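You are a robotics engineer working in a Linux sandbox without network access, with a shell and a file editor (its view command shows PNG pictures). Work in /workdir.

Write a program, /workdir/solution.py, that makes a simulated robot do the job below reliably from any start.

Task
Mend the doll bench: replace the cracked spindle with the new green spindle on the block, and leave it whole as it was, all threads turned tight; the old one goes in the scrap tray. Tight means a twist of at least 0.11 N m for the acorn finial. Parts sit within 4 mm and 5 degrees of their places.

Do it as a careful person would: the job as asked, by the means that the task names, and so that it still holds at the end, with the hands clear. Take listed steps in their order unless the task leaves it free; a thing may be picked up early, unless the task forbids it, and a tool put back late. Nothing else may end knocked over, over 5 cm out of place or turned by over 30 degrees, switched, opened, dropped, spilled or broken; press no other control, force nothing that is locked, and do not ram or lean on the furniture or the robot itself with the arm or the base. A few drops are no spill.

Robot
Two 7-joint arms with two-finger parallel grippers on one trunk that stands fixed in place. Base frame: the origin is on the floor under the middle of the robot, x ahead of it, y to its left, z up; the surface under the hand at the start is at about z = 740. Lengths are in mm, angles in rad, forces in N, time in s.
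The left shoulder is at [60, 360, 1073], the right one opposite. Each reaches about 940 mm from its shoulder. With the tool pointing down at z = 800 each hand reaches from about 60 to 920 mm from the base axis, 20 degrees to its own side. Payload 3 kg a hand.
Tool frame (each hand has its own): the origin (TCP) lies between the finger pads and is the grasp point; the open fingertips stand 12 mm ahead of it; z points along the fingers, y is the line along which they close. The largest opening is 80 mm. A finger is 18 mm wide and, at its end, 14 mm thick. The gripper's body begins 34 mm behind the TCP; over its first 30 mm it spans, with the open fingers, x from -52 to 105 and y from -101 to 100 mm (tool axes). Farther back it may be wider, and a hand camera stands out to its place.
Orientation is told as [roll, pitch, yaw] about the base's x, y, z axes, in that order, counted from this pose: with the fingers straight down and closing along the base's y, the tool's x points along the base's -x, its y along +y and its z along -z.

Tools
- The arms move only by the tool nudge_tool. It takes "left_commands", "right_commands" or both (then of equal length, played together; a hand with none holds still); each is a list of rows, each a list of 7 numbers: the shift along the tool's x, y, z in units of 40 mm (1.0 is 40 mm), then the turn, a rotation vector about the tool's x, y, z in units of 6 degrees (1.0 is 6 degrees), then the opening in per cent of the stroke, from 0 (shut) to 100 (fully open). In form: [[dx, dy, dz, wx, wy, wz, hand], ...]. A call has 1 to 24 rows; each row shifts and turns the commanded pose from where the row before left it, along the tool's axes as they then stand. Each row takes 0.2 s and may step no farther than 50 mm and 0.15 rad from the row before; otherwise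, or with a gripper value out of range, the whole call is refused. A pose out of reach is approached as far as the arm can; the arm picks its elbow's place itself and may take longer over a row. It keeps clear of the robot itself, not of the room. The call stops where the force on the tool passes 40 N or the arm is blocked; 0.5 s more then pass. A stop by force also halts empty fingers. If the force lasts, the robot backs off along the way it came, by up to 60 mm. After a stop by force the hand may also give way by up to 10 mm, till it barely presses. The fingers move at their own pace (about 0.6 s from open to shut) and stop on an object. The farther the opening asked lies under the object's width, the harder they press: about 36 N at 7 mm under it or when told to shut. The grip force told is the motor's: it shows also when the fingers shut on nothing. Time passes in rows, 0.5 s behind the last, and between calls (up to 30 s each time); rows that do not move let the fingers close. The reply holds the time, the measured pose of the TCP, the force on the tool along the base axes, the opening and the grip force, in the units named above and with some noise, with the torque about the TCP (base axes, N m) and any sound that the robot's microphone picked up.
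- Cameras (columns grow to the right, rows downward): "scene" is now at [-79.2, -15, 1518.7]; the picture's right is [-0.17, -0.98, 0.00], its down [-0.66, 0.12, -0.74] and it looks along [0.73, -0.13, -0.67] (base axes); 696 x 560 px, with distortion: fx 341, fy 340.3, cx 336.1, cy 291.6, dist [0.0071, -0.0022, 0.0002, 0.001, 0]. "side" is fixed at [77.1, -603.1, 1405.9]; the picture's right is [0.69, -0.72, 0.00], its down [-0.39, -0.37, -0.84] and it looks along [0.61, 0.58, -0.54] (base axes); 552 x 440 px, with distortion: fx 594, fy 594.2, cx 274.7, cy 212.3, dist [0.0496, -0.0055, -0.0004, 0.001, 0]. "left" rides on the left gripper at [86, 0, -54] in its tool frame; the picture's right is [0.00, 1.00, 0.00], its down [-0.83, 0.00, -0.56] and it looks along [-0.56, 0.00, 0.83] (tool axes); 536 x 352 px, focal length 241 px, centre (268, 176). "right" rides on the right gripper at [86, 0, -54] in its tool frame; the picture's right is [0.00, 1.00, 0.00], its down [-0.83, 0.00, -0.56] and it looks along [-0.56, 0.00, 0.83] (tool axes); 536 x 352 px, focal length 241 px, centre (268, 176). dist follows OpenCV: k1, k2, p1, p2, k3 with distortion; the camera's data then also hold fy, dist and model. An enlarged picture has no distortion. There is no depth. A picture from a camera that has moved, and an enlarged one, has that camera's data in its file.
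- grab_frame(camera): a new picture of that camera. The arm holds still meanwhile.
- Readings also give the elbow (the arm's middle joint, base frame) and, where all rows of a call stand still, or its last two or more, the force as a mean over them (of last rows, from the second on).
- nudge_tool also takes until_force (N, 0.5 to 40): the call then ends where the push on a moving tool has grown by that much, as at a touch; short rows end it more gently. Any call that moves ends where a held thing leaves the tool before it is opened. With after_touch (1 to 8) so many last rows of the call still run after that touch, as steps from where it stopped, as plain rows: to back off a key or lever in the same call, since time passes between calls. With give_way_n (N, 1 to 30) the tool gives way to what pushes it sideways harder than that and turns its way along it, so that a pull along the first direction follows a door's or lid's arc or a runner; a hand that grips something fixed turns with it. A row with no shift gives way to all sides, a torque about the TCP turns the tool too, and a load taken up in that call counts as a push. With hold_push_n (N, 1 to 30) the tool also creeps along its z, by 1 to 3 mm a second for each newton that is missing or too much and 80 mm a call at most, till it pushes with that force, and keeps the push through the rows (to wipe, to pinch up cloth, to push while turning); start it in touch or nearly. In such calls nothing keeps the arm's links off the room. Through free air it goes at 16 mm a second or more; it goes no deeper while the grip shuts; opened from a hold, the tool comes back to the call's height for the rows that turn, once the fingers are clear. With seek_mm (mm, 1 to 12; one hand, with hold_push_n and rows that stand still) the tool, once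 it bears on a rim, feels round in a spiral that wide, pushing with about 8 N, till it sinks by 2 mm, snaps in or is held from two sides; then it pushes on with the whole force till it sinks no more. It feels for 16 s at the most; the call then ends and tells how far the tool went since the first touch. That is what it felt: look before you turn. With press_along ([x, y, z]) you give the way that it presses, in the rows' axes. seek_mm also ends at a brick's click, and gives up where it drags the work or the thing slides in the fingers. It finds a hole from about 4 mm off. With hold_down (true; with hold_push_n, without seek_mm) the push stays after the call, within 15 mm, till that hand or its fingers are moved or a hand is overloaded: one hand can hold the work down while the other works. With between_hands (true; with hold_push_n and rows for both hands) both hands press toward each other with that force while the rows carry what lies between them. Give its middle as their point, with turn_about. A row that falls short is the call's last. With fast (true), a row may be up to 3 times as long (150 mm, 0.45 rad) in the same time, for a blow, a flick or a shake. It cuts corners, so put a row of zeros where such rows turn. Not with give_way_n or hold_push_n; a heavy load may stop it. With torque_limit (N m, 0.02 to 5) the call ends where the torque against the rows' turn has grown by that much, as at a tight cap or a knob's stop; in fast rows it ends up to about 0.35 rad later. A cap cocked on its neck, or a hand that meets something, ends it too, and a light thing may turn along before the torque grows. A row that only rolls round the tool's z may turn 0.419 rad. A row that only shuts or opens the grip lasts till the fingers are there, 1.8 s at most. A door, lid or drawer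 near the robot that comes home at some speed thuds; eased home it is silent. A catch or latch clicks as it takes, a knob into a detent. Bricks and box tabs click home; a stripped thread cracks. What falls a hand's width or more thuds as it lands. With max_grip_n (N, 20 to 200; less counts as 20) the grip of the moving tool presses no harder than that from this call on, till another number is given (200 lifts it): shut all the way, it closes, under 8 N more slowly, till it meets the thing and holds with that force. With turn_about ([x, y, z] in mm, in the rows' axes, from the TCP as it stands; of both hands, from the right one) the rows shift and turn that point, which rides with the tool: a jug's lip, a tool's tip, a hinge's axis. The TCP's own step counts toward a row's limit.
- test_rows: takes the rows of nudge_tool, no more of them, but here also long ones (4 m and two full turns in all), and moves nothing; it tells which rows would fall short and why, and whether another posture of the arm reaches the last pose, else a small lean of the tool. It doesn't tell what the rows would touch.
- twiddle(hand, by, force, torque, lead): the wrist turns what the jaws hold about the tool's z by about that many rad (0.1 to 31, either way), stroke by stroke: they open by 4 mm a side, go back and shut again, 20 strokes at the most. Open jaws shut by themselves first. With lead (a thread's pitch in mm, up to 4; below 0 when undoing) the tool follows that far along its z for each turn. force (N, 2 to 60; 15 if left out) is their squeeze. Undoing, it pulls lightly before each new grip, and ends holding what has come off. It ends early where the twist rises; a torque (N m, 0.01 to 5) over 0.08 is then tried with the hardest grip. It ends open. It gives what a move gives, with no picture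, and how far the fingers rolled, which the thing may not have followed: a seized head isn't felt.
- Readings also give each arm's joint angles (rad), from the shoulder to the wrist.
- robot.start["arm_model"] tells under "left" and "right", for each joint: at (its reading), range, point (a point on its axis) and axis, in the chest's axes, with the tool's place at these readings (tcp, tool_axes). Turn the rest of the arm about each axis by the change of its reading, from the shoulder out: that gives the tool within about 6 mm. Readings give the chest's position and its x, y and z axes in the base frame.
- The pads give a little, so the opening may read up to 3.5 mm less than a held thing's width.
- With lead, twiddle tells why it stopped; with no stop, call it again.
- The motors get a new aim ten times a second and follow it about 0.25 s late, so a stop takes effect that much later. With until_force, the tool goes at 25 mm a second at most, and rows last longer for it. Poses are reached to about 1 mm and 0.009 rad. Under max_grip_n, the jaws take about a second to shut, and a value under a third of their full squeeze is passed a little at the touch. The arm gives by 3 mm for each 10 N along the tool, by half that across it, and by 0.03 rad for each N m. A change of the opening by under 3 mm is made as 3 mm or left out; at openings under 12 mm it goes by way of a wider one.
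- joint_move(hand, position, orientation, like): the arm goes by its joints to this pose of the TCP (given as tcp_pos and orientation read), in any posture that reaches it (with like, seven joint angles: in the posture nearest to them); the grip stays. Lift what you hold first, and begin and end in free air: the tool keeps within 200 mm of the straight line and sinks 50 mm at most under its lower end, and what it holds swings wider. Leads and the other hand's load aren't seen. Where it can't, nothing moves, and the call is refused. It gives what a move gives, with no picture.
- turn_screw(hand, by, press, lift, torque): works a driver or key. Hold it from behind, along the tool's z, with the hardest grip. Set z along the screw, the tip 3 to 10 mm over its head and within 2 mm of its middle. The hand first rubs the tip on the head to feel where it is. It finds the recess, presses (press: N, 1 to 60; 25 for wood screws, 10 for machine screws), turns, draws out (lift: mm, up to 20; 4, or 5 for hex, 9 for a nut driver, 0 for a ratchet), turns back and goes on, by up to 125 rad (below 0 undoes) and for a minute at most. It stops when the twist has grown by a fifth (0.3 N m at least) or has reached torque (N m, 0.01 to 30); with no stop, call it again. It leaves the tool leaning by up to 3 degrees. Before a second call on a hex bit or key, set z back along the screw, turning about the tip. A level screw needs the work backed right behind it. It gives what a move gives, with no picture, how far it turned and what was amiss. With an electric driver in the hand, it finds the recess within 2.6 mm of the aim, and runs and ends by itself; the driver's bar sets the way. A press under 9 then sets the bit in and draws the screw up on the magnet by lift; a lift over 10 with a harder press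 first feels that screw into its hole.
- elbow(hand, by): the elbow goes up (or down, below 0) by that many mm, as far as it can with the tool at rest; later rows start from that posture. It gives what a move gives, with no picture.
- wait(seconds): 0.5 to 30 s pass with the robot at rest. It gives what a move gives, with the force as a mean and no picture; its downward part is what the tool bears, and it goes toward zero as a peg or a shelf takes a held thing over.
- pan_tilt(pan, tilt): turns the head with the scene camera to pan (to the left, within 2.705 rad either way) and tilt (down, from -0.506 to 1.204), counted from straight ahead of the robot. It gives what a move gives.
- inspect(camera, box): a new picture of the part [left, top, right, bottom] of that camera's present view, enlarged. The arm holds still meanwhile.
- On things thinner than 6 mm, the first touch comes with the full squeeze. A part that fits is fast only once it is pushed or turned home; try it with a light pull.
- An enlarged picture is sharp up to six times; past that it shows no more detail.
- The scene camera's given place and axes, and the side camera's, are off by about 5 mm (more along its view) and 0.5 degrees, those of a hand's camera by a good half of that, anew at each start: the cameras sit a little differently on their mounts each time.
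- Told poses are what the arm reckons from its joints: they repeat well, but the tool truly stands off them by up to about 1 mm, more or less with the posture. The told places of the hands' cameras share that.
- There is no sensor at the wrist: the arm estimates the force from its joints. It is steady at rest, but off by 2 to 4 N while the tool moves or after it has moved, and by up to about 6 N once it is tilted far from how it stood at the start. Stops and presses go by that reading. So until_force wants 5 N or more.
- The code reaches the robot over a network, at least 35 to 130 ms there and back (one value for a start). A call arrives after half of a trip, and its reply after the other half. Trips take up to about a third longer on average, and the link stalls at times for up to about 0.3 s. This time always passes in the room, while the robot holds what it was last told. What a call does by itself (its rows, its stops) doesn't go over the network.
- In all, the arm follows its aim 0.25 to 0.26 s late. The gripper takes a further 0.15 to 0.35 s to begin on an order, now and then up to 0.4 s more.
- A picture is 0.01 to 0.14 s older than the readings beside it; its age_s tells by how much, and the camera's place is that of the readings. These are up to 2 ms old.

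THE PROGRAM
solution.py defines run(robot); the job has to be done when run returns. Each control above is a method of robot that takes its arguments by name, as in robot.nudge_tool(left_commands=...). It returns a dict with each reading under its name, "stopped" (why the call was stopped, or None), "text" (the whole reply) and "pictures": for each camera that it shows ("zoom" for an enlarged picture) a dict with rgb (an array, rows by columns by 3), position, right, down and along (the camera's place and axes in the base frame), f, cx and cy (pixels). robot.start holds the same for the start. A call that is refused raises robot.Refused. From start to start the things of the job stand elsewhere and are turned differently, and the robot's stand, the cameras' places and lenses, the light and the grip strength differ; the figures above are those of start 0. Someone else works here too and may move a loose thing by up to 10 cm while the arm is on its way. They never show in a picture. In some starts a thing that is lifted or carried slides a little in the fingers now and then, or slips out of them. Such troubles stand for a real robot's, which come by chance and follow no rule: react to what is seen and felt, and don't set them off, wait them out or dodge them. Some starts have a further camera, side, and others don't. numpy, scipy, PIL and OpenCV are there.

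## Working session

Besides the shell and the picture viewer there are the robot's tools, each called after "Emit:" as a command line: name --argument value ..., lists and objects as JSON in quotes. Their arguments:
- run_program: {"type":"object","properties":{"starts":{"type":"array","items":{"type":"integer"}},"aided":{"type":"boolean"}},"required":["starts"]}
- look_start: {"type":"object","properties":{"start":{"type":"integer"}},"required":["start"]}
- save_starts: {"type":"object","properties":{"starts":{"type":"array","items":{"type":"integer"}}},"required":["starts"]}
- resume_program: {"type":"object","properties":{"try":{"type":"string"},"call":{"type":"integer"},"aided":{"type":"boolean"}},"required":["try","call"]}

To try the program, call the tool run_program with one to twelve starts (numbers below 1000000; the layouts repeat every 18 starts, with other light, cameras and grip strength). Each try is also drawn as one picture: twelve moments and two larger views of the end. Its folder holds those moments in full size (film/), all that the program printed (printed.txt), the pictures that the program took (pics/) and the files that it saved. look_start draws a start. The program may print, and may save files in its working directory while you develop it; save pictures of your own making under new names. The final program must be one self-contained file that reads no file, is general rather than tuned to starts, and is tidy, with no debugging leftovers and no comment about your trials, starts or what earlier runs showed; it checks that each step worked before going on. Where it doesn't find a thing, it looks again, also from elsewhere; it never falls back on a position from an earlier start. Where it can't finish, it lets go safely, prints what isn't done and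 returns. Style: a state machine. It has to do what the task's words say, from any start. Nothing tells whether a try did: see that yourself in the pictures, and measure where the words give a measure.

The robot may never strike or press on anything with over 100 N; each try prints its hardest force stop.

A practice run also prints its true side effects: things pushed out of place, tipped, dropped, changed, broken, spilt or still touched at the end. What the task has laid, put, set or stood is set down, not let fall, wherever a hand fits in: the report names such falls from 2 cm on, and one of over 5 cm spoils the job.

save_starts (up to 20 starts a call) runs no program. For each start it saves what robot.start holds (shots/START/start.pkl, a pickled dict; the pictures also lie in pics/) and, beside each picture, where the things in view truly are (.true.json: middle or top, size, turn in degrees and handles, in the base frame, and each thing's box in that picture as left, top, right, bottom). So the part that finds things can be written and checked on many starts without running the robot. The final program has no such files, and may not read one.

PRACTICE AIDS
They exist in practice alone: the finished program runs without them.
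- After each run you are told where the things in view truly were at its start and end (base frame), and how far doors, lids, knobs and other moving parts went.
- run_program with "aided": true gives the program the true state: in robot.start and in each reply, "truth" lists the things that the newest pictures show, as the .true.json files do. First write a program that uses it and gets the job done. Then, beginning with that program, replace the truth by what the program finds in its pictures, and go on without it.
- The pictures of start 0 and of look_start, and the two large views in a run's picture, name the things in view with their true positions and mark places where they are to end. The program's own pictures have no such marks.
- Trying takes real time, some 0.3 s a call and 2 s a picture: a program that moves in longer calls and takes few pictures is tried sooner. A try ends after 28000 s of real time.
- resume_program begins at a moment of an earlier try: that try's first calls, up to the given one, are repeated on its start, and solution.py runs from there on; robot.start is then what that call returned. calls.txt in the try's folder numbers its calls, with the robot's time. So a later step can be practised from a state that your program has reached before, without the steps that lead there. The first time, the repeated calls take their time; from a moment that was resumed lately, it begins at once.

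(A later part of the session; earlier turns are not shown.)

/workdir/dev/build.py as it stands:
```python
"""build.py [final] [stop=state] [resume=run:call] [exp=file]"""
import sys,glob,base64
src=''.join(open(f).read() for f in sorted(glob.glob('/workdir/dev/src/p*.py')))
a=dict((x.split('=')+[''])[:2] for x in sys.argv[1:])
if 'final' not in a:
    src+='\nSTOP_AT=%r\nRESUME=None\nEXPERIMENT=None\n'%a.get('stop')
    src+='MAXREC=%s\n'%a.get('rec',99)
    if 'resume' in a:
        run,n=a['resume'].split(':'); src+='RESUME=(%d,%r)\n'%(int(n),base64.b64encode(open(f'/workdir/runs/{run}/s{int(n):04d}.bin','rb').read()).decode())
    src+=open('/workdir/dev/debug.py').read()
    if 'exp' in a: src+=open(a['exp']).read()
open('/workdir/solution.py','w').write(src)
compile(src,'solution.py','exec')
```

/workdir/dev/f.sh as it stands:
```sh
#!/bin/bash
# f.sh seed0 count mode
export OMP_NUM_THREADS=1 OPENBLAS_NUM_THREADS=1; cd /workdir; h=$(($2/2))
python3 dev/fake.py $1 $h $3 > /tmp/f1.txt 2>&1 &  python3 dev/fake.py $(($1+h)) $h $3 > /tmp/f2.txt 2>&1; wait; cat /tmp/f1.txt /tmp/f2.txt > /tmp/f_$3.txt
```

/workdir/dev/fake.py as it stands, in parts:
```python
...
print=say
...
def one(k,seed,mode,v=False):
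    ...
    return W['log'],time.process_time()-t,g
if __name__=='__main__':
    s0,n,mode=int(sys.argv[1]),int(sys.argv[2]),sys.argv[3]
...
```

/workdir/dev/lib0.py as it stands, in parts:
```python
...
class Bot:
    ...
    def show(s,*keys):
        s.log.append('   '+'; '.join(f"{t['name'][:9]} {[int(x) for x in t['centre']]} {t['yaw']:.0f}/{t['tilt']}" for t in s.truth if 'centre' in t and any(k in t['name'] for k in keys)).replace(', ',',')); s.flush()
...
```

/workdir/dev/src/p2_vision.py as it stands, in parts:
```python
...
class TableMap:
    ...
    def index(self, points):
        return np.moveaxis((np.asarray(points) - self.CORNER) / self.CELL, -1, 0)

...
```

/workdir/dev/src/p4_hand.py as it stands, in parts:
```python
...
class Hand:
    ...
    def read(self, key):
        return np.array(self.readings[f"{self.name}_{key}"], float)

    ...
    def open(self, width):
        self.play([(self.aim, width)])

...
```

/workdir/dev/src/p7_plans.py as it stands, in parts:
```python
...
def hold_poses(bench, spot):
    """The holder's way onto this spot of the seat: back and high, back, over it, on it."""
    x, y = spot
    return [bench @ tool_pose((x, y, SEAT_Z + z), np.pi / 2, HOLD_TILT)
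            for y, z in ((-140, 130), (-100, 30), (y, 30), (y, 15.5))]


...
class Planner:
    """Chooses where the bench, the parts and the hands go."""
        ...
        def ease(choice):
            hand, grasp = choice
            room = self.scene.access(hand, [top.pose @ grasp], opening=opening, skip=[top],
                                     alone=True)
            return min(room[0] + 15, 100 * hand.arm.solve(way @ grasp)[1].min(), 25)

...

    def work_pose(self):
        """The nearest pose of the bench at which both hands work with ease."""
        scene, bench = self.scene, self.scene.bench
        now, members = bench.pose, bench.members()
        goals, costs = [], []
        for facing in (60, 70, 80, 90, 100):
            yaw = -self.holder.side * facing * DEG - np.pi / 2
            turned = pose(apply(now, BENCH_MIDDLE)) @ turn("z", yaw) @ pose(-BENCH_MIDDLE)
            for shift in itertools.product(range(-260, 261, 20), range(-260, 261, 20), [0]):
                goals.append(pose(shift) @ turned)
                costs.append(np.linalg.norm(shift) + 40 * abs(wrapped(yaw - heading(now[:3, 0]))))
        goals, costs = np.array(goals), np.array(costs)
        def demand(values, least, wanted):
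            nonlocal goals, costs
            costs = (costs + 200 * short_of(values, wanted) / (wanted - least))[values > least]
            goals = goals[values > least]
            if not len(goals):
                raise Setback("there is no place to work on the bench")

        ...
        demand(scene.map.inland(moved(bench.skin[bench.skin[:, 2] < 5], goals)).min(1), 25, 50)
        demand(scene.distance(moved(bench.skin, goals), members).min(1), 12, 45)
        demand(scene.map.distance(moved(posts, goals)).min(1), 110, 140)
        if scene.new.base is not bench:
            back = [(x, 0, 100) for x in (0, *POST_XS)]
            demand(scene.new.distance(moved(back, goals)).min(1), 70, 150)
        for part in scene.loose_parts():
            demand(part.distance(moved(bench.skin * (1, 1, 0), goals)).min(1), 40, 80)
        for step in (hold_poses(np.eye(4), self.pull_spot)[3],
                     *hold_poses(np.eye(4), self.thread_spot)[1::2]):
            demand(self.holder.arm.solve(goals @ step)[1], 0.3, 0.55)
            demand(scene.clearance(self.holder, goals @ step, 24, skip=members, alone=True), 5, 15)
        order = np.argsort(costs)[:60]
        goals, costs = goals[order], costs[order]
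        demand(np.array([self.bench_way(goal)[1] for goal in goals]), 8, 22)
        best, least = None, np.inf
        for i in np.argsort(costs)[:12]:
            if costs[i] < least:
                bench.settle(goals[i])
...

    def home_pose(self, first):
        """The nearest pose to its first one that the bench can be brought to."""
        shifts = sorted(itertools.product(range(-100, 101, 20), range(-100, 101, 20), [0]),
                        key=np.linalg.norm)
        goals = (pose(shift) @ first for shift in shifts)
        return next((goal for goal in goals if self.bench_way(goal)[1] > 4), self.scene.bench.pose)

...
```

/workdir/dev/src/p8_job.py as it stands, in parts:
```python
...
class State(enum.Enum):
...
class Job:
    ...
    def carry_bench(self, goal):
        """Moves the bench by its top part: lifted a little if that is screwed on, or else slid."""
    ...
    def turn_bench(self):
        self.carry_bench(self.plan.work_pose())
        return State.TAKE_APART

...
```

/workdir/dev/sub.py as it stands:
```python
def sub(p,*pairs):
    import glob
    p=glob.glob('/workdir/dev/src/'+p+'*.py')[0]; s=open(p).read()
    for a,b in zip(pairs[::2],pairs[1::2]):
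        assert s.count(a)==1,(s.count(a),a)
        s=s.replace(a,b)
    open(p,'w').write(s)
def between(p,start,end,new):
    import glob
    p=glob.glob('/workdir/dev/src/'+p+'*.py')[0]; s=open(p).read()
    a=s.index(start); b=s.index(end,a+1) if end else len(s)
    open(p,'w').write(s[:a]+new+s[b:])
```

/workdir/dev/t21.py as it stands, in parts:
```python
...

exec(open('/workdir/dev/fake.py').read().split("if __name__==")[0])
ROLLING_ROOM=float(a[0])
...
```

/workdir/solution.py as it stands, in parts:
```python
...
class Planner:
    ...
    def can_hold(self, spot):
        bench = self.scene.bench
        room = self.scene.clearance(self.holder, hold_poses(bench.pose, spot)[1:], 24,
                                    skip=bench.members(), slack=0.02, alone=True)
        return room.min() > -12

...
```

View /workdir/pics/park200.png

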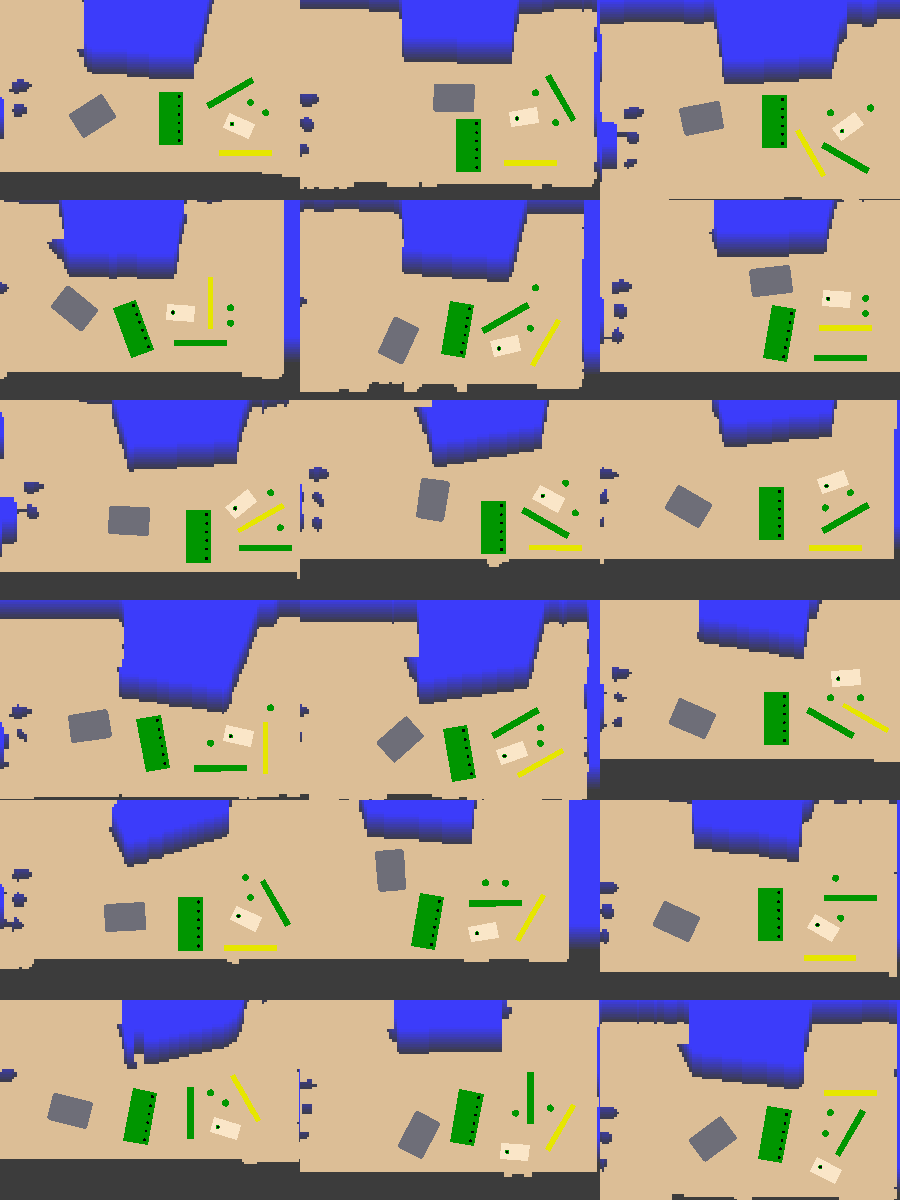

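```bash
cd /workdir; dev/f.sh 0 18 none; dev/f.sh 100 54 slip; for m in none slip; do echo $m $(grep -c " OK " /tmp/f_$m.txt); grep -E "FAIL|BAD|CRASH" /tmp/f_$m.txt | cut -c1-420; done
```

```text
Still running in the background as job /tmp/bash_jobs.1000/23658a749329 (pid 13169).
```

```bash
cat /tmp/bash_jobs.1000/23658a749329/stdout; cd /workdir; dev/f.sh 200 54 move; for m in move; do echo $m $(grep -c " OK " /tmp/f_$m.txt); grep -E "FAIL|BAD|CRASH" /tmp/f_$m.txt | cut -c1-420; done
```

```text
none 18
slip 51
101 L11 OK 16s rows2921 home1/0 SLIP rail BUILD [ 657. -418.  751.] lies ; !! the right hand was stopped: slipped. ; BAD room right -12 [ 669. -397.  756.] lower_onto<close_on<take ; BAD room right -12 [ 669. -397.  756.] close_on<take<pick_up ; BAD room right -12 [ 669. -397.  756.] shut<close_on<take ; BAD reach right -0.02 [ 520.    0. 1050.] pass_over<retrieve ; BAD room left -6 [ 438.   23. 1066.] pass_over<retr
123 L15 OK 24s rows2929 home1/0 SLIP rail TAKE_APART [ 688. -172.  751.] lies ; !! the right hand was stopped: slipped. ; BAD room left -10 [ 438.    8. 1053.] pass_over<retrieve ; BAD room left -10 [ 438.    8. 1053.] shut<pass_over<retrieve
132 L6 FAIL 10s rows1140 home127/141 SLIP crest board TAKE_APART [ 602. -343.  749.] lies ; !! the right hand was stopped: slipped. ; !! neither hand can get at the crest board.x5 ; !! there is no place to work on the bench.x4 ; Not done: take off the finials, the crest board and the rail; pull out the cracked spindle; lay the cracked spindle in the tray; fit the new spindle, the rail, the crest board and the finials
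138 L12 FAIL 11s rows1207 home87/85 SLIP rail TAKE_APART [ 669. -332.  751.] lies ; !! the right hand was stopped: slipped. ; !! neither hand can get at the rail.x5 ; !! there is no place to work on the bench.x4 ; Not done: take off the finials, the crest board and the rail; pull out the cracked spindle; lay the cracked spindle in the tray; fit the new spindle, the rail, the crest board and the finials; check the par
143 L17 OK 20s rows3098 home1/0 SLIP rail TAKE_APART [ 592. -263.  751.] lies ; !! the right hand was stopped: slipped. ; !! neither hand can get at the rail. ; BAD room right -15 [ 643. -193.  879.] carry_bench<make_roomx2
153 L9 FAIL 10s rows852 home93/48 SLIP finial TAKE_APART [ 651. -181.  751.] lies ; !! the right hand was stopped: slipped. ; !! neither hand can get at the finial.x5 ; Not done: take off the finials, the crest board and the rail; pull out the cracked spindle; lay the cracked spindle in the tray; fit the new spindle, the rail, the crest board and the finials; check the part last fitted; take back a part that doesn't 
move 54
204 L6 OK 14s rows2526 home1/0 MOVE bench BUILD track<refind<fit_part [ 587. -324.] [ 604. -251.] ; BAD room left -9 [ 620. -205.  830.] hold<tightenx2 ; BAD room left -6 [ 620. -205.  836.] lift_holder<let_go<stand_by
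```

```bash
cd /workdir; export OMP_NUM_THREADS=1; for s in 132 138 153 101; do python3 dev/fake.py $s 1 slip v >/dev/null; cp pics/show.png /tmp/s$s.png; done; python3 -c "
import cv2,numpy as np
a=[cv2.imread(f'/tmp/s{s}.png') for s in (132,138,153,101)]
a=[x[100:,300:] for x in a]
cv2.imwrite('pics/show.png',np.vstack([np.hstack(a[:2]),np.hstack(a[2:])]))"
```

```text
(no output)
```

View /workdir/pics/show.png

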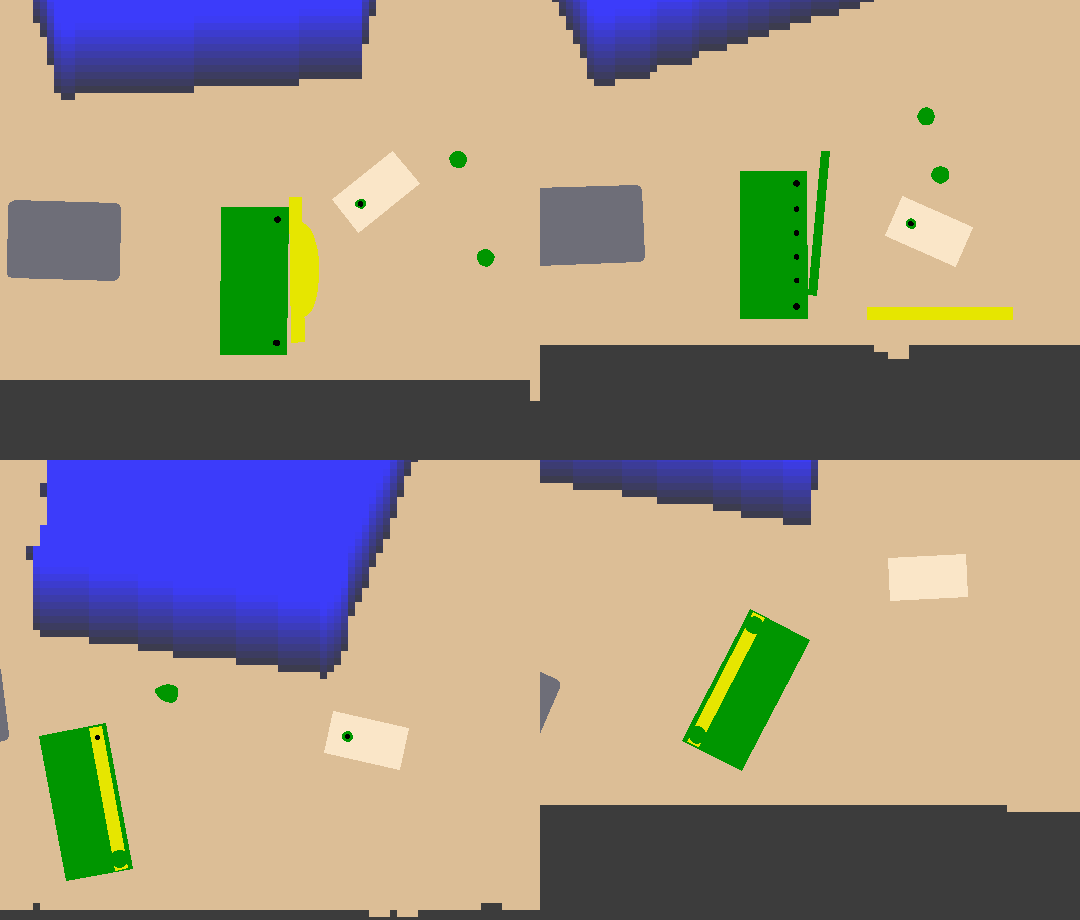

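```bash
cd /workdir; export OMP_NUM_THREADS=1; cat > dev/t22.py <<'EOF'
import sys
a=sys.argv[1:]; sys.argv=['x']
exec(open('/workdir/dev/fake.py').read().split("if __name__==")[0])
import inspect,textwrap
s=open('/workdir/dev/src/p7_plans.py').read()
s=textwrap.dedent(s[s.index('    def work_pose'):s.index('    def home_pose')]).replace("        goals = goals[values > least]","        goals = goals[values > least]; builtins.print((least,round(float(values.max()),2),len(goals)),end=' ')").replace("    now, members","    builtins.print()\n    now, members")
exec(s); Planner.work_pose=work_pose
MOST_SHIFTS=1
for k in map(int,a): one(k%18,k,'slip')
EOF
python3 dev/t22.py 132 138 153
```

```text
(0, 135.8, 1626) (25, 122.05, 977) (12, 109.05, 453) (110, 279.67, 453) (70, 408.55, 369) (0.3, 0.85, 168) (5, 22.9, 76) (0.3, 0.93, 76) (5, 37.4, 30) (0.3, 0.87, 28) (5, 22.9, 24) (8, 48.9, 24) 
(0, 138.86, 1622) (25, 127.94, 1007) (12, 68.4, 244) (110, 274.82, 244) (70, 370.57, 225) (40, 262.28, 161) (40, 485.44, 160) (40, 523.63, 152) (0.3, 0.88, 124) (5, 22.9, 29) (0.3, 0.81, 29) (5, 27.3, 3) (0.3, 0.41, 3) (5, 3.74, 0) 
(0, 133.9, 1603) (25, 141.02, 641) (12, 119.03, 352) (110, 324.16, 352) (70, 351.2, 284) (0.3, 0.83, 111) (5, 22.9, 51) (0.3, 0.73, 51) (5, 37.4, 10) (0.3, 0.56, 9) (5, 22.9, 9) (8, 57.36, 9) 
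(0, 134.09, 1620) (25, 134.2, 641) (12, 70.89, 139) (110, 292.31, 139) (70, 355.42, 138) (40, 201.84, 92) (40, 302.87, 92) (40, 377.07, 92) (40, 382.15, 92) (0.3, 0.83, 77) (5, 22.9, 18) (0.3, 0.73, 18) (5, 0.45, 0) 
(0, 159.58, 1761) (25, 119.32, 673) (12, 135.25, 402) (110, 234.21, 395) (70, 422.41, 380) (0.3, 0.97, 298) (5, 22.9, 268) (0.3, 0.97, 268) (5, 37.4, 237) (0.3, 0.91, 237) (5, 22.9, 233) (8, 60.94, 60) 
(0, 159.73, 1762) (25, 118.98, 671) (12, 84.49, 321) (110, 234.53, 318) (70, 427.01, 301) (40, 171.26, 187) (0.3, 0.97, 146) (5, 22.9, 120) (0.3, 0.99, 120) (5, 37.4, 107) (0.3, 0.91, 107) (5, 22.9, 104) (8, 15.0, 60) 
```

```bash
cd /workdir; export OMP_NUM_THREADS=1; cat > /tmp/ed.py <<'EOF'
exec(open('/workdir/dev/sub.py').read())
sub('p7','''    def work_pose(self):
        """The nearest pose of the bench at which both hands work with ease."""
''','''    def work_pose(self, held=True):
        """The nearest pose of the bench at which both hands work with ease, or the worker alone."""
''','''        for step in (hold_poses(np.eye(4), self.pull_spot)[3],
                     *hold_poses(np.eye(4), self.thread_spot)[1::2]):
''','''        for step in held * (hold_poses(np.eye(4), self.pull_spot)[3],
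                            *hold_poses(np.eye(4), self.thread_spot)[1::2]):
''','''    def home_pose(self, first):''','''    def roomy_pose(self):
        """A pose of the bench clear of the loose parts; one that it can be held at, if any."""
        try:
            return self.work_pose()
        except Setback:
            return self.work_pose(held=False)

    def home_pose(self, first):''')
sub('p8','''        self.carry_bench(self.plan.work_pose())
        return State.RECOVER''','''        self.carry_bench(self.plan.roomy_pose())
        return State.RECOVER''')
EOF
python3 /tmp/ed.py; for s in 132 138; do python3 dev/fake.py $s 1 slip | cut -c1-600; done; dev/f.sh 300 36 slip;  echo $(grep -c " OK " /tmp/f_slip.txt); grep -E "FAIL|BAD|CRASH" /tmp/f_slip.txt | cut -c1-330
```

```text
132 L6 OK 20s rows3156 home1/0 SLIP crest board TAKE_APART [ 602. -343.  749.] lies ; !! the right hand was stopped: slipped. ; !! neither hand can get at the crest board. ; !! the holder can't get at the seat.
138 L12 OK 19s rows3021 home0/0 SLIP rail TAKE_APART [ 669. -332.  751.] lies ; !! the right hand was stopped: slipped. ; !! neither hand can get at the rail. ; BAD room left -9 [ 438.   10. 1051.] pass_over<retrieve ; BAD room left -9 [ 438.   10. 1051.] shut<pass_over<retrieve ; BAD room left -8 [ 658. -186.  830.] hold<pullx2 ; !! the holder can't get at the seat.
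36
325 L1 OK 18s rows3000 home0/0 SLIP rail BUILD [ 557. -272.  751.] lies ; !! the right hand was stopped: slipped. ; BAD reach right -0.02 [ 520.    0. 1050.] pass_over<retrieve ; BAD room left -6 [ 438.   24. 1066.] pass_over<retrieve ; BAD room left -5 [ 438.   10. 1051.] shut<pass_over<retrieve ; BAD reach right -0.02 [ 520.  
```

```bash
cd /workdir; export OMP_NUM_THREADS=1; python3 - <<'EOF'
exec(open('/workdir/dev/sub.py').read())
sub('p7','return room.min() > -12','return room.min() > -6')
EOF
for s in "138 1 slip" "204 1 move"; do python3 dev/fake.py $s | cut -c1-500; done; dev/f.sh 0 18 none; grep -c " OK " /tmp/f_none.txt; grep -E "!!|BAD" /tmp/f_none.txt; awk 'length>100' dev/src/*.py; python3 dev/build.py final; cp -r dev/src dev/src_bak_0400; tail -3 solution.py
```

```text
138 L12 OK 21s rows3004 home1/0 SLIP rail TAKE_APART [ 669. -332.  751.] lies ; !! the right hand was stopped: slipped. ; !! neither hand can get at the rail. ; BAD room left -9 [ 438.   10. 1051.] pass_over<retrieve ; BAD room left -9 [ 438.   10. 1051.] shut<pass_over<retrieve ; !! the holder can't get at the seat. ; BAD room right -8 [ 662. -266.  879.] carry_bench<make_room
204 L6 OK 15s rows2672 home1/0 MOVE bench BUILD track<refind<fit_part [ 587. -324.] [ 604. -251.] ; !! the holder can't get at the seat.
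18

def run(robot):
    Job(robot).run()
```

Emit:
run_program --starts '[1082,1083,1084,1085,1086,1087,1088,1089,1090,1091,1092,1093]'

```text
start 1082: the program ran to its end; ended at 881 s after 470 calls; force stops 0; side effects: none; picture: runs/074_start1082/film.png
truly, at the start (base frame, mm): doll bench seat middle [665.0, -176.0, 841.0], turned -53.0 degrees; green spindle middle [660.0, -116.0, 857.0], turned -53.0 degrees; green spindle middle [681.0, -143.0, 857.0], turned -53.0 degrees; green spindle middle [609.0, -466.0, 806.0], turned -54.0 degrees; green spindle middle [722.0, -197.0, 857.0], turned -53.0 degrees; spindle rail middle [691.0, -156.0, 907.0], turned -53.0 degrees; yellow crest board middle [691.0, -156.0, 933.0], turned -53.0 degrees; acorn finial middle [638.0, -86.0, 946.0], turned -53.0 degrees; acorn finial middle [744.0, -226.0, 946.0], turned -53.0 degrees; cracked spindle middle [701.0, -170.0, 857.0], turned -53.0 degrees; doll scrap top [657.0, 92.0, 744.0], turned -79.0 degrees; scrap tray middle [657.0, 92.0, 756.0], turned -79.0 degrees
truly, at the end (base frame, mm): doll bench seat middle [666.0, -174.0, 841.0], turned -53.0 degrees; green spindle middle [661.0, -113.0, 857.0], turned -53.0 degrees; green spindle middle [681.0, -141.0, 857.0], turned -53.0 degrees; green spindle middle [702.0, -168.0, 857.0], turned 126.0 degrees; green spindle middle [722.0, -195.0, 857.0], turned -53.0 degrees; spindle rail middle [691.0, -154.0, 907.0], turned -53.0 degrees; yellow crest board middle [692.0, -154.0, 933.0], turned -53.0 degrees; acorn finial middle [639.0, -84.0, 946.0], turned 28.0 degrees; acorn finial middle [745.0, -224.0, 946.0], turned -109.0 degrees; cracked spindle middle [660.0, 93.0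, 750.0], turned -172.0 degrees; doll scrap top [658.0, 90.0, 744.0], turned -79.0 degrees; red jar middle [475.0, 370.0, 755.0], turned -90.0 degrees; kit box left front ear middle [426.0, 524.0, 741.0], turned to -0.0 degrees (shut 90.0, open 0.0)
truly, parts that move: kit box left front ear turns from 90 (shut) to 0 (open) degrees: -0 at the start, -0 to -0 on the way, -0 at the end; kit box inner wall turns from 90 (shut) to 0 (open) degrees: -0 at the start, -0 to -0 on the way, -0 at the end
Trying to fit the new spindle, the rail, the crest board and the finials: the finial doesn't stand as it was left.
The bench is mended.

start 1083: the program ran to its end; ended at 785 s after 412 calls; force stops 0; side effects: none; picture: runs/074_start1083/film.png
truly, at the start (base frame, mm): doll bench seat middle [677.0, -32.0, 841.0], turned -133.0 degrees; green spindle middle [736.0, -17.0, 857.0], turned -133.0 degrees; green spindle middle [712.0, -42.0, 857.0], turned -133.0 degrees; green spindle middle [682.0, -189.0, 806.0], turned -95.0 degrees; green spindle middle [665.0, -91.0, 857.0], turned -133.0 degrees; spindle rail middle [700.0, -55.0, 907.0], turned -133.0 degrees; yellow crest board middle [700.0, -54.0, 933.0], turned -133.0 degrees; acorn finial middle [761.0, 9.0, 946.0], turned -133.0 degrees; acorn finial middle [640.0, -118.0, 946.0], turned -133.0 degrees; cracked spindle middle [689.0, -67.0, 857.0], turned -133.0 degrees; doll scrap top [691.0, 202.0, 744.0], turned -129.0 degrees; scrap tray middle [691.0, 202.0, 756.0], turned -129.0 degrees; block middle [680.0, -217.0, 752.0], turned -95.0 degrees
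truly, at the end (base frame, mm): doll bench seat middle [678.0, -32.0, 841.0], turned -133.0 degrees; green spindle middle [736.0, -17.0, 857.0], turned -133.0 degrees; green spindle middle [713.0, -42.0, 857.0], turned -133.0 degrees; green spindle middle [690.0, -67.0, 857.0], turned -115.0 degrees; green spindle middle [666.0, -92.0, 857.0], turned -133.0 degrees; spindle rail middle [701.0, -54.0, 907.0], turned -133.0 degrees; yellow crest board middle [701.0, -55.0, 933.0], turned -133.0 degrees; acorn finial middle [762.0, 10.0, 946.0], turned -84.0 degrees; acorn finial middle [641.0, -119.0, 946.0], turned 172.0 degrees; cracked spindle middle [706.0, 196.0, 750.0], turned -62.0 degrees; doll scrap top [698.0, 206.0, 744.0], turned -129.0 degrees
The bench is mended.

start 1084: the program ran to its end; ended at 897 s after 462 calls; force stops 0; side effects: none; picture: runs/074_start1084/film.png
truly, at the start (base frame, mm): doll bench seat middle [595.0, -128.0, 841.0], turned -34.0 degrees; green spindle middle [571.0, -72.0, 857.0], turned -34.0 degrees; green spindle middle [599.0, -92.0, 857.0], turned -34.0 degrees; green spindle middle [539.0, -293.0, 806.0], turned -78.0 degrees; green spindle middle [655.0, -130.0, 857.0], turned -34.0 degrees; spindle rail middle [613.0, -101.0, 907.0], turned -34.0 degrees; yellow crest board middle [613.0, -101.0, 933.0], turned -34.0 degrees; acorn finial middle [541.0, -51.0, 946.0], turned -34.0 degrees; acorn finial middle [686.0, -151.0, 946.0], turned -34.0 degrees; cracked spindle middle [627.0, -111.0, 857.0], turned -34.0 degrees; doll scrap top [571.0, 107.0, 744.0], turned 154.0 degrees; block middle [545.0, -320.0, 752.0], turned -78.0 degrees; scrap tray middle [571.0, 107.0, 756.0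], turned 154.0 degrees
truly, at the end (base frame, mm): doll bench seat middle [595.0, -128.0, 841.0], turned -34.0 degrees; green spindle middle [571.0, -72.0, 857.0], turned -34.0 degrees; green spindle middle [599.0, -91.0, 857.0], turned -34.0 degrees; green spindle middle [627.0, -110.0, 857.0], turned 66.0 degrees; green spindle middle [655.0, -129.0, 857.0], turned -34.0 degrees; spindle rail middle [613.0, -101.0, 907.0], turned -34.0 degrees; yellow crest board middle [613.0, -101.0, 933.0], turned -34.0 degrees; acorn finial middle [540.0, -51.0, 946.0], turned -48.0 degrees; acorn finial middle [686.0, -150.0, 946.0], turned -82.0 degrees; cracked spindle middle [570.0, 109.0, 750.0], turned 61.0 degrees; doll scrap top [566.0, 110.0, 744.0], turned 154.0 degrees
Trying to fit the new spindle, the rail, the crest board and the finials: the finial doesn't stand as it was left.
Trying to fetch a part that has gone astray: the finial rests otherwise than it seemed.
The bench is mended.

start 1085: the program ran to its end; ended at 864 s after 430 calls; force stops 0; side effects: none; picture: runs/074_start1085/film.png
truly, at the start (base frame, mm): doll bench seat middle [617.0, -216.0, 841.0], turned -71.0 degrees; green spindle middle [631.0, -157.0, 857.0], turned -71.0 degrees; green spindle middle [642.0, -190.0, 857.0], turned -71.0 degrees; green spindle middle [737.0, -410.0, 806.0], turned -95.0 degrees; green spindle middle [665.0, -254.0, 857.0], turned -71.0 degrees; spindle rail middle [648.0, -206.0, 907.0], turned -71.0 degrees; yellow crest board middle [648.0, -206.0, 933.0], turned -71.0 degrees; acorn finial middle [619.0, -122.0, 946.0], turned -71.0 degrees; acorn finial middle [677.0, -289.0, 946.0], turned -71.0 degrees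; cracked spindle middle [654.0, -222.0, 857.0], turned -71.0 degrees; doll scrap top [810.0, -184.0, 744.0], turned -82.0 degrees
truly, at the end (base frame, mm): doll bench seat middle [618.0, -215.0, 841.0], turned -71.0 degrees; green spindle middle [632.0, -156.0, 857.0], turned -71.0 degrees; green spindle middle [643.0, -188.0, 857.0], turned -71.0 degrees; green spindle middle [654.0, -221.0, 857.0], turned -32.0 degrees; green spindle middle [665.0, -253.0, 857.0], turned -71.0 degrees; spindle rail middle [648.0, -205.0, 907.0], turned -71.0 degrees; yellow crest board middle [648.0, -205.0, 933.0], turned -71.0 degrees; acorn finial middle [620.0, -121.0, 946.0], turned -49.0 degrees; acorn finial middle [677.0, -288.0, 946.0], turned -147.0 degrees; cracked spindle middle [796.0, -186.0, 750.0], turned 164.0 degrees; doll scrap top [809.0, -187.0, 744.0], turned -82.0 degrees
The bench is mended.

start 1086: the program ran to its end; ended at 819 s after 430 calls; force stops 1, the hardest at 40 N; side effects: none; picture: runs/074_start1086/film.png
truly, at the start (base frame, mm): doll bench seat middle [648.0, -252.0, 841.0], turned -39.0 degrees; green spindle middle [629.0, -194.0, 857.0], turned -39.0 degrees; green spindle middle [655.0, -216.0, 857.0], turned -39.0 degrees; green spindle middle [698.0, -437.0, 806.0], turned -51.0 degrees; green spindle middle [708.0, -259.0, 857.0], turned -39.0 degrees; spindle rail middle [668.0, -227.0, 907.0], turned -39.0 degrees; yellow crest board middle [668.0, -227.0, 933.0], turned -39.0 degrees; acorn finial middle [600.0, -171.0, 946.0], turned -39.0 degrees; acorn finial middle [736.0, -282.0, 946.0], turned -39.0 degrees; cracked spindle middle [681.0, -237.0, 857.0], turned -39.0 degrees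; doll scrap top [654.0, -20.0, 744.0], turned -91.0 degrees
truly, at the end (base frame, mm): doll bench seat middle [648.0, -250.0, 841.0], turned -40.0 degrees; green spindle middle [629.0, -193.0, 857.0], turned -40.0 degrees; green spindle middle [656.0, -214.0, 857.0], turned -40.0 degrees; green spindle middle [682.0, -236.0, 857.0], turned 30.0 degrees; green spindle middle [708.0, -258.0, 857.0], turned -40.0 degrees; spindle rail middle [668.0, -226.0, 907.0], turned -40.0 degrees; yellow crest board middle [668.0, -225.0, 933.0], turned -40.0 degrees; acorn finial middle [601.0, -169.0, 946.0], turned -66.0 degrees; acorn finial middle [736.0, -282.0, 946.0], turned 134.0 degrees; cracked spindle middle [654.0, -20.0, 750.0], turned 176.0 degrees; doll scrap top [654.0, -24.0, 744.0], turned -91.0 degrees
The bench is mended.

start 1087: the program ran to its end; ended at 829 s after 435 calls; force stops 0; side effects: none; picture: runs/074_start1087/film.png
truly, at the start (base frame, mm): doll bench seat middle [722.0, -269.0, 841.0], turned -151.0 degrees; green spindle middle [782.0, -273.0, 857.0], turned -151.0 degrees; green spindle middle [752.0, -289.0, 857.0], turned -151.0 degrees; green spindle middle [748.0, -467.0, 806.0], turned -119.0 degrees; green spindle middle [693.0, -322.0, 857.0], turned -151.0 degrees; spindle rail middle [738.0, -298.0, 907.0], turned -151.0 degrees; yellow crest board middle [738.0, -298.0, 933.0], turned -151.0 degrees; acorn finial middle [814.0, -255.0, 946.0], turned -151.0 degrees; acorn finial middle [661.0, -341.0, 946.0], turned -151.0 degrees; cracked spindle middle [723.0, -306.0, 857.0], turned -151.0 degrees; doll scrap top [734.0, -28.0, 744.0], turned 171.0 degrees
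truly, at the end (base frame, mm): doll bench seat middle [722.0, -269.0, 841.0], turned -151.0 degrees; green spindle middle [783.0, -272.0, 857.0], turned -151.0 degrees; green spindle middle [753.0, -289.0, 857.0], turned -151.0 degrees; green spindle middle [724.0, -306.0, 857.0], turned -111.0 degrees; green spindle middle [694.0, -322.0, 857.0], turned -151.0 degrees; spindle rail middle [738.0, -297.0, 907.0], turned -151.0 degrees; yellow crest board middle [738.0, -297.0, 933.0], turned -151.0 degrees; acorn finial middle [815.0, -254.0, 946.0], turned -137.0 degrees; acorn finial middle [662.0, -341.0, 946.0], turned 137.0 degrees; cracked spindle middle [737.0, -26.0, 750.0], turned -102.0 degrees; doll scrap top [740.0, -28.0, 744.0], turned 171.0 degrees
The bench is mended.

start 1088: the program ran to its end; ended at 847 s after 433 calls; force stops 1, the hardest at 40 N; side effects: none; picture: runs/074_start1088/film.png
truly, at the start (base frame, mm): doll bench seat middle [737.0, -203.0, 841.0], turned -99.0 degrees; green spindle middle [777.0, -157.0, 857.0], turned -99.0 degrees; green spindle middle [772.0, -191.0, 857.0], turned -99.0 degrees; green spindle middle [789.0, -402.0, 806.0], turned -69.0 degrees; green spindle middle [762.0, -258.0, 857.0], turned -99.0 degrees; spindle rail middle [769.0, -208.0, 907.0], turned -99.0 degrees; yellow crest board middle [769.0, -208.0, 933.0], turned -99.0 degrees; acorn finial middle [782.0, -121.0, 946.0], turned -99.0 degrees; acorn finial middle [756.0, -295.0, 946.0], turned -99.0 degrees; cracked spindle middle [767.0, -224.0, 857.0], turned -99.0 degrees; doll scrap top [707.0, 141.0, 744.0], turned -121.0 degrees
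truly, at the end (base frame, mm): doll bench seat middle [738.0, -203.0, 841.0], turned -99.0 degrees; green spindle middle [777.0, -157.0, 857.0], turned -99.0 degrees; green spindle middle [772.0, -191.0, 857.0], turned -99.0 degrees; green spindle middle [767.0, -225.0, 857.0], turned 30.0 degrees; green spindle middle [762.0, -258.0, 857.0], turned -99.0 degrees; spindle rail middle [769.0, -208.0, 907.0], turned -99.0 degrees; yellow crest board middle [769.0, -208.0, 933.0], turned -99.0 degrees; acorn finial middle [783.0, -121.0, 946.0], turned 169.0 degrees; acorn finial middle [756.0, -295.0, 946.0], turned 129.0 degrees; cracked spindle middle [720.0, 138.0, 750.0], turned -53.0 degrees; doll scrap top [711.0, 144.0, 744.0], turned -121.0 degrees
truly, parts that move: kit box inner wall turns from 90 (shut) to 0 (open) degrees: -0 at the start, -0 to -0 on the way, -0 at the end
The bench is mended.

start 1089: the program ran to its end; ended at 851 s after 427 calls; force stops 0; side effects: none; picture: runs/074_start1089/film.png
truly, at the start (base frame, mm): doll bench seat middle [558.0, -110.0, 841.0], turned -121.0 degrees; green spindle middle [612.0, -83.0, 857.0], turned -121.0 degrees; green spindle middle [595.0, -112.0, 857.0], turned -121.0 degrees; green spindle middle [588.0, -417.0, 806.0], turned -102.0 degrees; green spindle middle [560.0, -170.0, 857.0], turned -121.0 degrees; spindle rail middle [586.0, -127.0, 907.0], turned -121.0 degrees; yellow crest board middle [586.0, -127.0, 933.0], turned -121.0 degrees; acorn finial middle [631.0, -51.0, 946.0], turned -121.0 degrees; acorn finial middle [541.0, -202.0, 946.0], turned -121.0 degrees; cracked spindle middle [577.0, -141.0, 857.0], turned -121.0 degrees; doll scrap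 top [625.0, 142.0, 744.0], turned -80.0 degrees; leaflet middle [799.0, -200.0, 873.0], turned -98.0 degrees; block middle [582.0, -445.0, 752.0], turned -102.0 degrees; scrap tray middle [625.0, 142.0, 756.0], turned -80.0 degrees
truly, at the end (base frame, mm): doll bench seat middle [560.0, -111.0, 841.0], turned -121.0 degrees; green spindle middle [614.0, -84.0, 857.0], turned -121.0 degrees; green spindle middle [597.0, -113.0, 857.0], turned -121.0 degrees; green spindle middle [579.0, -142.0, 857.0], turned 10.0 degrees; green spindle middle [562.0, -172.0, 857.0], turned -121.0 degrees; spindle rail middle [588.0, -128.0, 907.0], turned -121.0 degrees; yellow crest board middle [588.0, -128.0, 933.0], turned -121.0 degrees; acorn finial middle [633.0, -53.0, 946.0], turned 14.0 degrees; acorn finial middle [543.0, -203.0, 946.0], turned 19.0 degrees; cracked spindle middle [626.0, 148.0, 750.0], turned 6.0 degrees; doll scrap top [625.0, 147.0, 744.0], turned -80.0 degrees; red jar middle [475.0, 420.0, 755.0], turned -90.0 degrees
truly, parts that move: kit box inner wall turns from 90 (shut) to 0 (open) degrees: -0 at the start, -0 to -0 on the way, -0 at the end
The bench is mended.

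start 1090: the program ran to its end; ended at 810 s after 415 calls; force stops 0; side effects: none; picture: runs/074_start1090/film.png
truly, at the start (base frame, mm): doll bench seat middle [597.0, -136.0, 841.0], turned -117.0 degrees; green spindle middle [649.0, -105.0, 857.0], turned -117.0 degrees; green spindle middle [634.0, -135.0, 857.0], turned -117.0 degrees; green spindle middle [509.0, -316.0, 806.0], turned -69.0 degrees; green spindle middle [603.0, -196.0, 857.0], turned -117.0 degrees; spindle rail middle [626.0, -150.0, 907.0], turned -117.0 degrees; yellow crest board middle [626.0, -150.0, 933.0], turned -117.0 degrees; acorn finial middle [666.0, -72.0, 946.0], turned -117.0 degrees; acorn finial middle [586.0, -229.0, 946.0], turned -117.0 degrees; cracked spindle middle [619.0, -166.0, 857.0], turned -117.0 degrees; doll scrap top [576.0, 98.0, 744.0], turned -48.0 degrees; scrap tray middle [576.0, 98.0, 756.0], turned -48.0 degrees; block middle [519.0, -342.0, 752.0], turned -69.0 degrees
truly, at the end (base frame, mm): doll bench seat middle [598.0, -135.0, 841.0], turned -117.0 degrees; green spindle middle [650.0, -104.0, 857.0], turned -117.0 degrees; green spindle middle [635.0, -135.0, 857.0], turned -117.0 degrees; green spindle middle [619.0, -165.0, 857.0], turned 13.0 degrees; green spindle middle [604.0, -195.0, 857.0], turned -117.0 degrees; spindle rail middle [627.0, -150.0, 907.0], turned -117.0 degrees; yellow crest board middle [627.0, -150.0, 933.0], turned -117.0 degrees; acorn finial middle [667.0, -71.0, 946.0], turned -65.0 degrees; acorn finial middle [587.0, -228.0, 946.0], turned 61.0 degrees; cracked spindle middle [579.0, 98.0, 750.0], turned -141.0 degrees; doll scrap top [580.0, 94.0, 744.0], turned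 -48.0 degrees; red jar middle [475.0, 520.0, 755.0], turned -90.0 degrees
The bench is mended.

start 1091: the program ran to its end; ended at 539 s after 296 calls; force stops 0; side effects: none; picture: runs/074_start1091/film.png
truly, at the start (base frame, mm): doll bench seat middle [659.0, -222.0, 841.0], turned -28.0 degrees; green spindle middle [628.0, -170.0, 857.0], turned -28.0 degrees; green spindle middle [659.0, -186.0, 857.0], turned -28.0 degrees; green spindle middle [814.0, -448.0, 806.0], turned -86.0 degrees; green spindle middle [719.0, -217.0, 857.0], turned -28.0 degrees; spindle rail middle [674.0, -194.0, 907.0], turned -28.0 degrees; yellow crest board middle [674.0, -194.0, 933.0], turned -28.0 degrees; acorn finial middle [596.0, -153.0, 946.0], turned -28.0 degrees; acorn finial middle [752.0, -234.0, 946.0], turned -28.0 degrees; cracked spindle middle [689.0, -201.0, 857.0], turned -28.0 degrees; doll scrap top [656.0, 133.0, 744.0], turned -114.0 degrees; scrap tray middle [656.0, 133.0, 756.0], turned -114.0 degrees
truly, at the end (base frame, mm): doll bench seat middle [659.0, -222.0, 841.0], turned -28.0 degrees; green spindle middle [628.0, -170.0, 857.0], turned -28.0 degrees; green spindle middle [659.0, -186.0, 857.0], turned -28.0 degrees; green spindle middle [814.0, -448.0, 806.0], turned -86.0 degrees; green spindle middle [719.0, -217.0, 857.0], turned -28.0 degrees; spindle rail middle [674.0, -194.0, 907.0], turned -28.0 degrees; yellow crest board middle [674.0, -194.0, 933.0], turned -28.0 degrees; acorn finial middle [596.0, -153.0, 946.0], turned -28.0 degrees; acorn finial middle [752.0, -234.0, 946.0], turned -28.0 degrees; cracked spindle middle [689.0, -201.0, 857.0], turned -28.0 degrees; doll scrap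 top [656.0, 133.0, 744.0], turned -114.0 degrees
Not done: find the bench, the tray and the new spindle; find the cracked spindle; turn the bench to suit both hands; take off the finials, the crest board and the rail; pull out the cracked spindle; lay the cracked spindle in the tray; fit the new spindle, the rail, the crest board and the finials; check the part last fitted; take back a part that doesn't sit right; tighten the finials; check that all parts sit right; stand the bench as it stood

start 1092: the program ran to its end; ended at 887 s after 484 calls; force stops 0; side effects: none; picture: runs/074_start1092/film.png
truly, at the start (base frame, mm): doll bench seat middle [676.0, -241.0, 841.0], turned -94.0 degrees; green spindle middle [712.0, -192.0, 857.0], turned -94.0 degrees; green spindle middle [709.0, -226.0, 857.0], turned -94.0 degrees; green spindle middle [669.0, -452.0, 806.0], turned -113.0 degrees; green spindle middle [704.0, -294.0, 857.0], turned -94.0 degrees; spindle rail middle [708.0, -243.0, 907.0], turned -94.0 degrees; yellow crest board middle [708.0, -243.0, 933.0], turned -94.0 degrees; acorn finial middle [714.0, -156.0, 946.0], turned -94.0 degrees; acorn finial middle [702.0, -331.0, 946.0], turned -94.0 degrees; cracked spindle middle [707.0, -260.0, 857.0], turned -94.0 degrees; doll scrap top [665.0, 1.0, 744.0], turned -87.0 degrees
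truly, at the end (base frame, mm): doll bench seat middle [679.0, -242.0, 841.0], turned -94.0 degrees; green spindle middle [715.0, -193.0, 857.0], turned -94.0 degrees; green spindle middle [712.0, -227.0, 857.0], turned -94.0 degrees; green spindle middle [710.0, -261.0, 857.0], turned 26.0 degrees; green spindle middle [707.0, -295.0, 857.0], turned -94.0 degrees; spindle rail middle [711.0, -244.0, 907.0], turned -94.0 degrees; yellow crest board middle [711.0, -244.0, 933.0], turned -94.0 degrees; acorn finial middle [717.0, -156.0, 946.0], turned -23.0 degrees; acorn finial middle [705.0, -332.0, 946.0], turned -160.0 degrees; cracked spindle middle [664.0, 1.0, 750.0], turned -180.0 degrees; doll scrap top [665.0, -3.0, 744.0], turned -87.0 degrees
Trying to fit the new spindle, the rail, the crest board and the finials: the jaws closed to 0.0 mm on the rail.
The bench is mended.

start 1093: the program ran to its end; ended at 846 s after 433 calls; force stops 0; side effects: none; picture: runs/074_start1093/film.png
truly, at the start (base frame, mm): doll bench seat middle [687.0, 73.0, 841.0], turned -82.0 degrees; green spindle middle [712.0, 128.0, 857.0], turned -82.0 degrees; green spindle middle [716.0, 94.0, 857.0], turned -82.0 degrees; green spindle middle [600.0, -206.0, 806.0], turned -80.0 degrees; green spindle middle [726.0, 27.0, 857.0], turned -82.0 degrees; spindle rail middle [719.0, 77.0, 907.0], turned -82.0 degrees; yellow crest board middle [719.0, 77.0, 933.0], turned -82.0 degrees; acorn finial middle [707.0, 164.0, 946.0], turned -82.0 degrees; acorn finial middle [731.0, -10.0, 946.0], turned -82.0 degrees; cracked spindle middle [721.0, 60.0, 857.0], turned -82.0 degrees; doll scrap top [854.0, 132.0, 744.0], turned -176.0 degrees
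truly, at the end (base frame, mm): doll bench seat middle [688.0, 71.0, 841.0], turned -82.0 degrees; green spindle middle [713.0, 125.0, 857.0], turned -82.0 degrees; green spindle middle [717.0, 92.0, 857.0], turned -82.0 degrees; green spindle middle [722.0, 58.0, 857.0], turned 47.0 degrees; green spindle middle [727.0, 24.0, 857.0], turned -82.0 degrees; spindle rail middle [720.0, 75.0, 907.0], turned -82.0 degrees; yellow crest board middle [719.0, 75.0, 933.0], turned -82.0 degrees; acorn finial middle [708.0, 162.0, 946.0], turned -20.0 degrees; acorn finial middle [732.0, -12.0, 946.0], turned 58.0 degrees; cracked spindle middle [836.0, 143.0, 750.0], turned -71.0 degrees; doll scrap top [854.0, 132.0, 744.0], turned -176.0 degrees
The bench is mended.
```

```bash
cd /workdir; cat dev/fin.py; ls runs/074_start1091/pics | head -40 | tr '\n' ' '; head -c 1500 runs/074_start1091/calls.txt | cut -c1-150; for r in 1086 1088; do grep -n -i "force" runs/074_start$r/calls.txt | grep -i "stop" | cut -c1-260; done
```

```text
"""helpers to replay pictures of final-build runs: fview(run,n,cams,width), survey(run) -> scene,views,cams"""
exec(open('/workdir/dev/off.py').read())
def fpic(run,n):
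    f=glob.glob(f'/workdir/runs/{run}/pics/{n:03d}_*.png')[0]; p=json.load(open(f[:-4]+'.json')); p['rgb']=cv2.imread(f)[...,::-1]
    return f.split('_')[-1][:-4],p
MOUNT=pose((86,0,-54),np.array([[0,1,0],[-0.829,0,-0.559],[-0.559,0,0.829]]).T)
def fcams():
    cams={}
    for k in ('left','right','scene'):
        c=cams[k]=object.__new__(Camera); c.error=np.zeros(6); c.name=k
    return cams
def fview(run,n,cams,width=80,name=None):
    k,p=fpic(run,n); k=name or k
    if k=='zoom': k='left' if p['position'][1]>-100 else 'right'
    v=View(cams[k],p,[] if k=='scene' else placed(finger_solids(width),told_pose(p)@np.linalg.inv(MOUNT)),[]); v.rgb=p['rgb']; return v
def picnums(run): return [(int(os.path.basename(f).split('_')[0]),f.split('_')[-1][:-4]) for f in sorted(glob.glob(f'/workdir/runs/{run}/pics/*.png'))]
def survey(run,study=True):
    cams=fcams(); ns=[x for x in picnums(run) if x[0]]; sc=Scene([],cams['scene']); views=[fview(run,n,cams) for n,_ in ns[:3]]
    sc.search_bench(views); sc.search(sc.tray,views); sc.search(sc.stand,views)
    if study:
        for n,k in ns[3:]:
            if k=='zoom': break
            views.append(fview(run,n,cams,60))
        sc.track(sc.bench,views,12,list(cams.values())); [sc.track(t,views,8) for t in (sc.tray,sc.new)]
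    sc.map=TableMap(views,sc.solids())
    return sc,views,cams
000_left.json 000_left.png 000_right.json 000_right.png 000_scene.json 000_scene.png 000_side.json 000_side.png 003_left.json 003_left.png 004_right.json 004_right.png 005_scene.json 005_scene.png 011_right.json 011_right.png 013_right.json 013_right.png 016_right.json 016_right.png 021_left.json 021_left.png 022_right.json 022_right.png 023_scene.json 023_scene.png 027_right.json 027_right.png 030_right.json 030_right.png 032_right.json 032_right.png 036_left.json 036_left.png 037_right.json 037_right.png 038_scene.json 038_scene.png 044_right.json 044_right.png 1 1.8 s nudge_tool
2 3.4 s nudge_tool
3 3.5 s grab_frame
4 3.6 s grab_frame
5 3.7 s grab_frame
6 13.0 s nudge_tool
7 14.0 s elbow
8 18.6 s nudge_tool
9 18.7 s grab_frame
10 22.0 s nudge_tool
11 22.1 s grab_frame
12 25.3 s nudge_tool
13 25.4 s grab_frame
14 27.6 s nudge_tool
15 28.6 s elbow
16 30.8 s nudge_tool
17 30.9 s grab_frame
18 31.0 s grab_frame
19 31.1 s grab_frame
20 38.7 s nudge_tool
21 43.3 s nudge_tool
22 43.4 s grab_frame
23 46.6 s nudge_tool
24 46.8 s grab_frame
25 50.0 s nudge_tool
26 50.1 s grab_frame
27 52.4 s nudge_tool
28 54.5 s nudge_tool
29 54.6 s grab_frame
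30 54.7 s grab_frame
31 54.8 s grab_frame
32 62.5 s nudge_tool
33 67.2 s nudge_tool
34 68.2 s nudge_tool
35 68.3 s grab_frame
36 71.5 s nudge_tool
37 71.6 s grab_frame
38 74.8 s nudge_tool
39 74.9 s grab_frame
40 77.2 s nudge_tool
41 78.2 s nudge_tool
42 79.5 s elbow
43 81.5 s nudge_tool
44 81.6 s grab_frame
45 81.7 s grab_frame
46 81.8 s grab_frame
47 89.3 s nudge_tool
48 94.0 s nudge_tool
49 94.1 s grab_frame
50 97.5 s nudge_tool
51 97.6 s grab_frame
52 100.8 s nudge_tool
53 101.8 s elbow
54 101.9 s grab_frame
55 104.1 s nudge_tool
56 105.3 s elbow
57 107.3 s nudge_tool
58 107.4 s grab_frame
59 107.6 s grab_frame
60 107.7 s grab_frame
61 115.2 s nudge_tool
62 119.8 s nudge_tool
63 119.9 s grab_frame
64 123.2 s nudge_tool
65 123.2 s grab_frame
66 126.5 s nudge_tool
67 127.5 s nudge_tool
68 128.4 s elbow
69 128.5 s grab_frame
70 129.9 s elbow
71 131.7 s nudge_tool
72 132.7 s nudge_tool
73 133.8 s elbow
```

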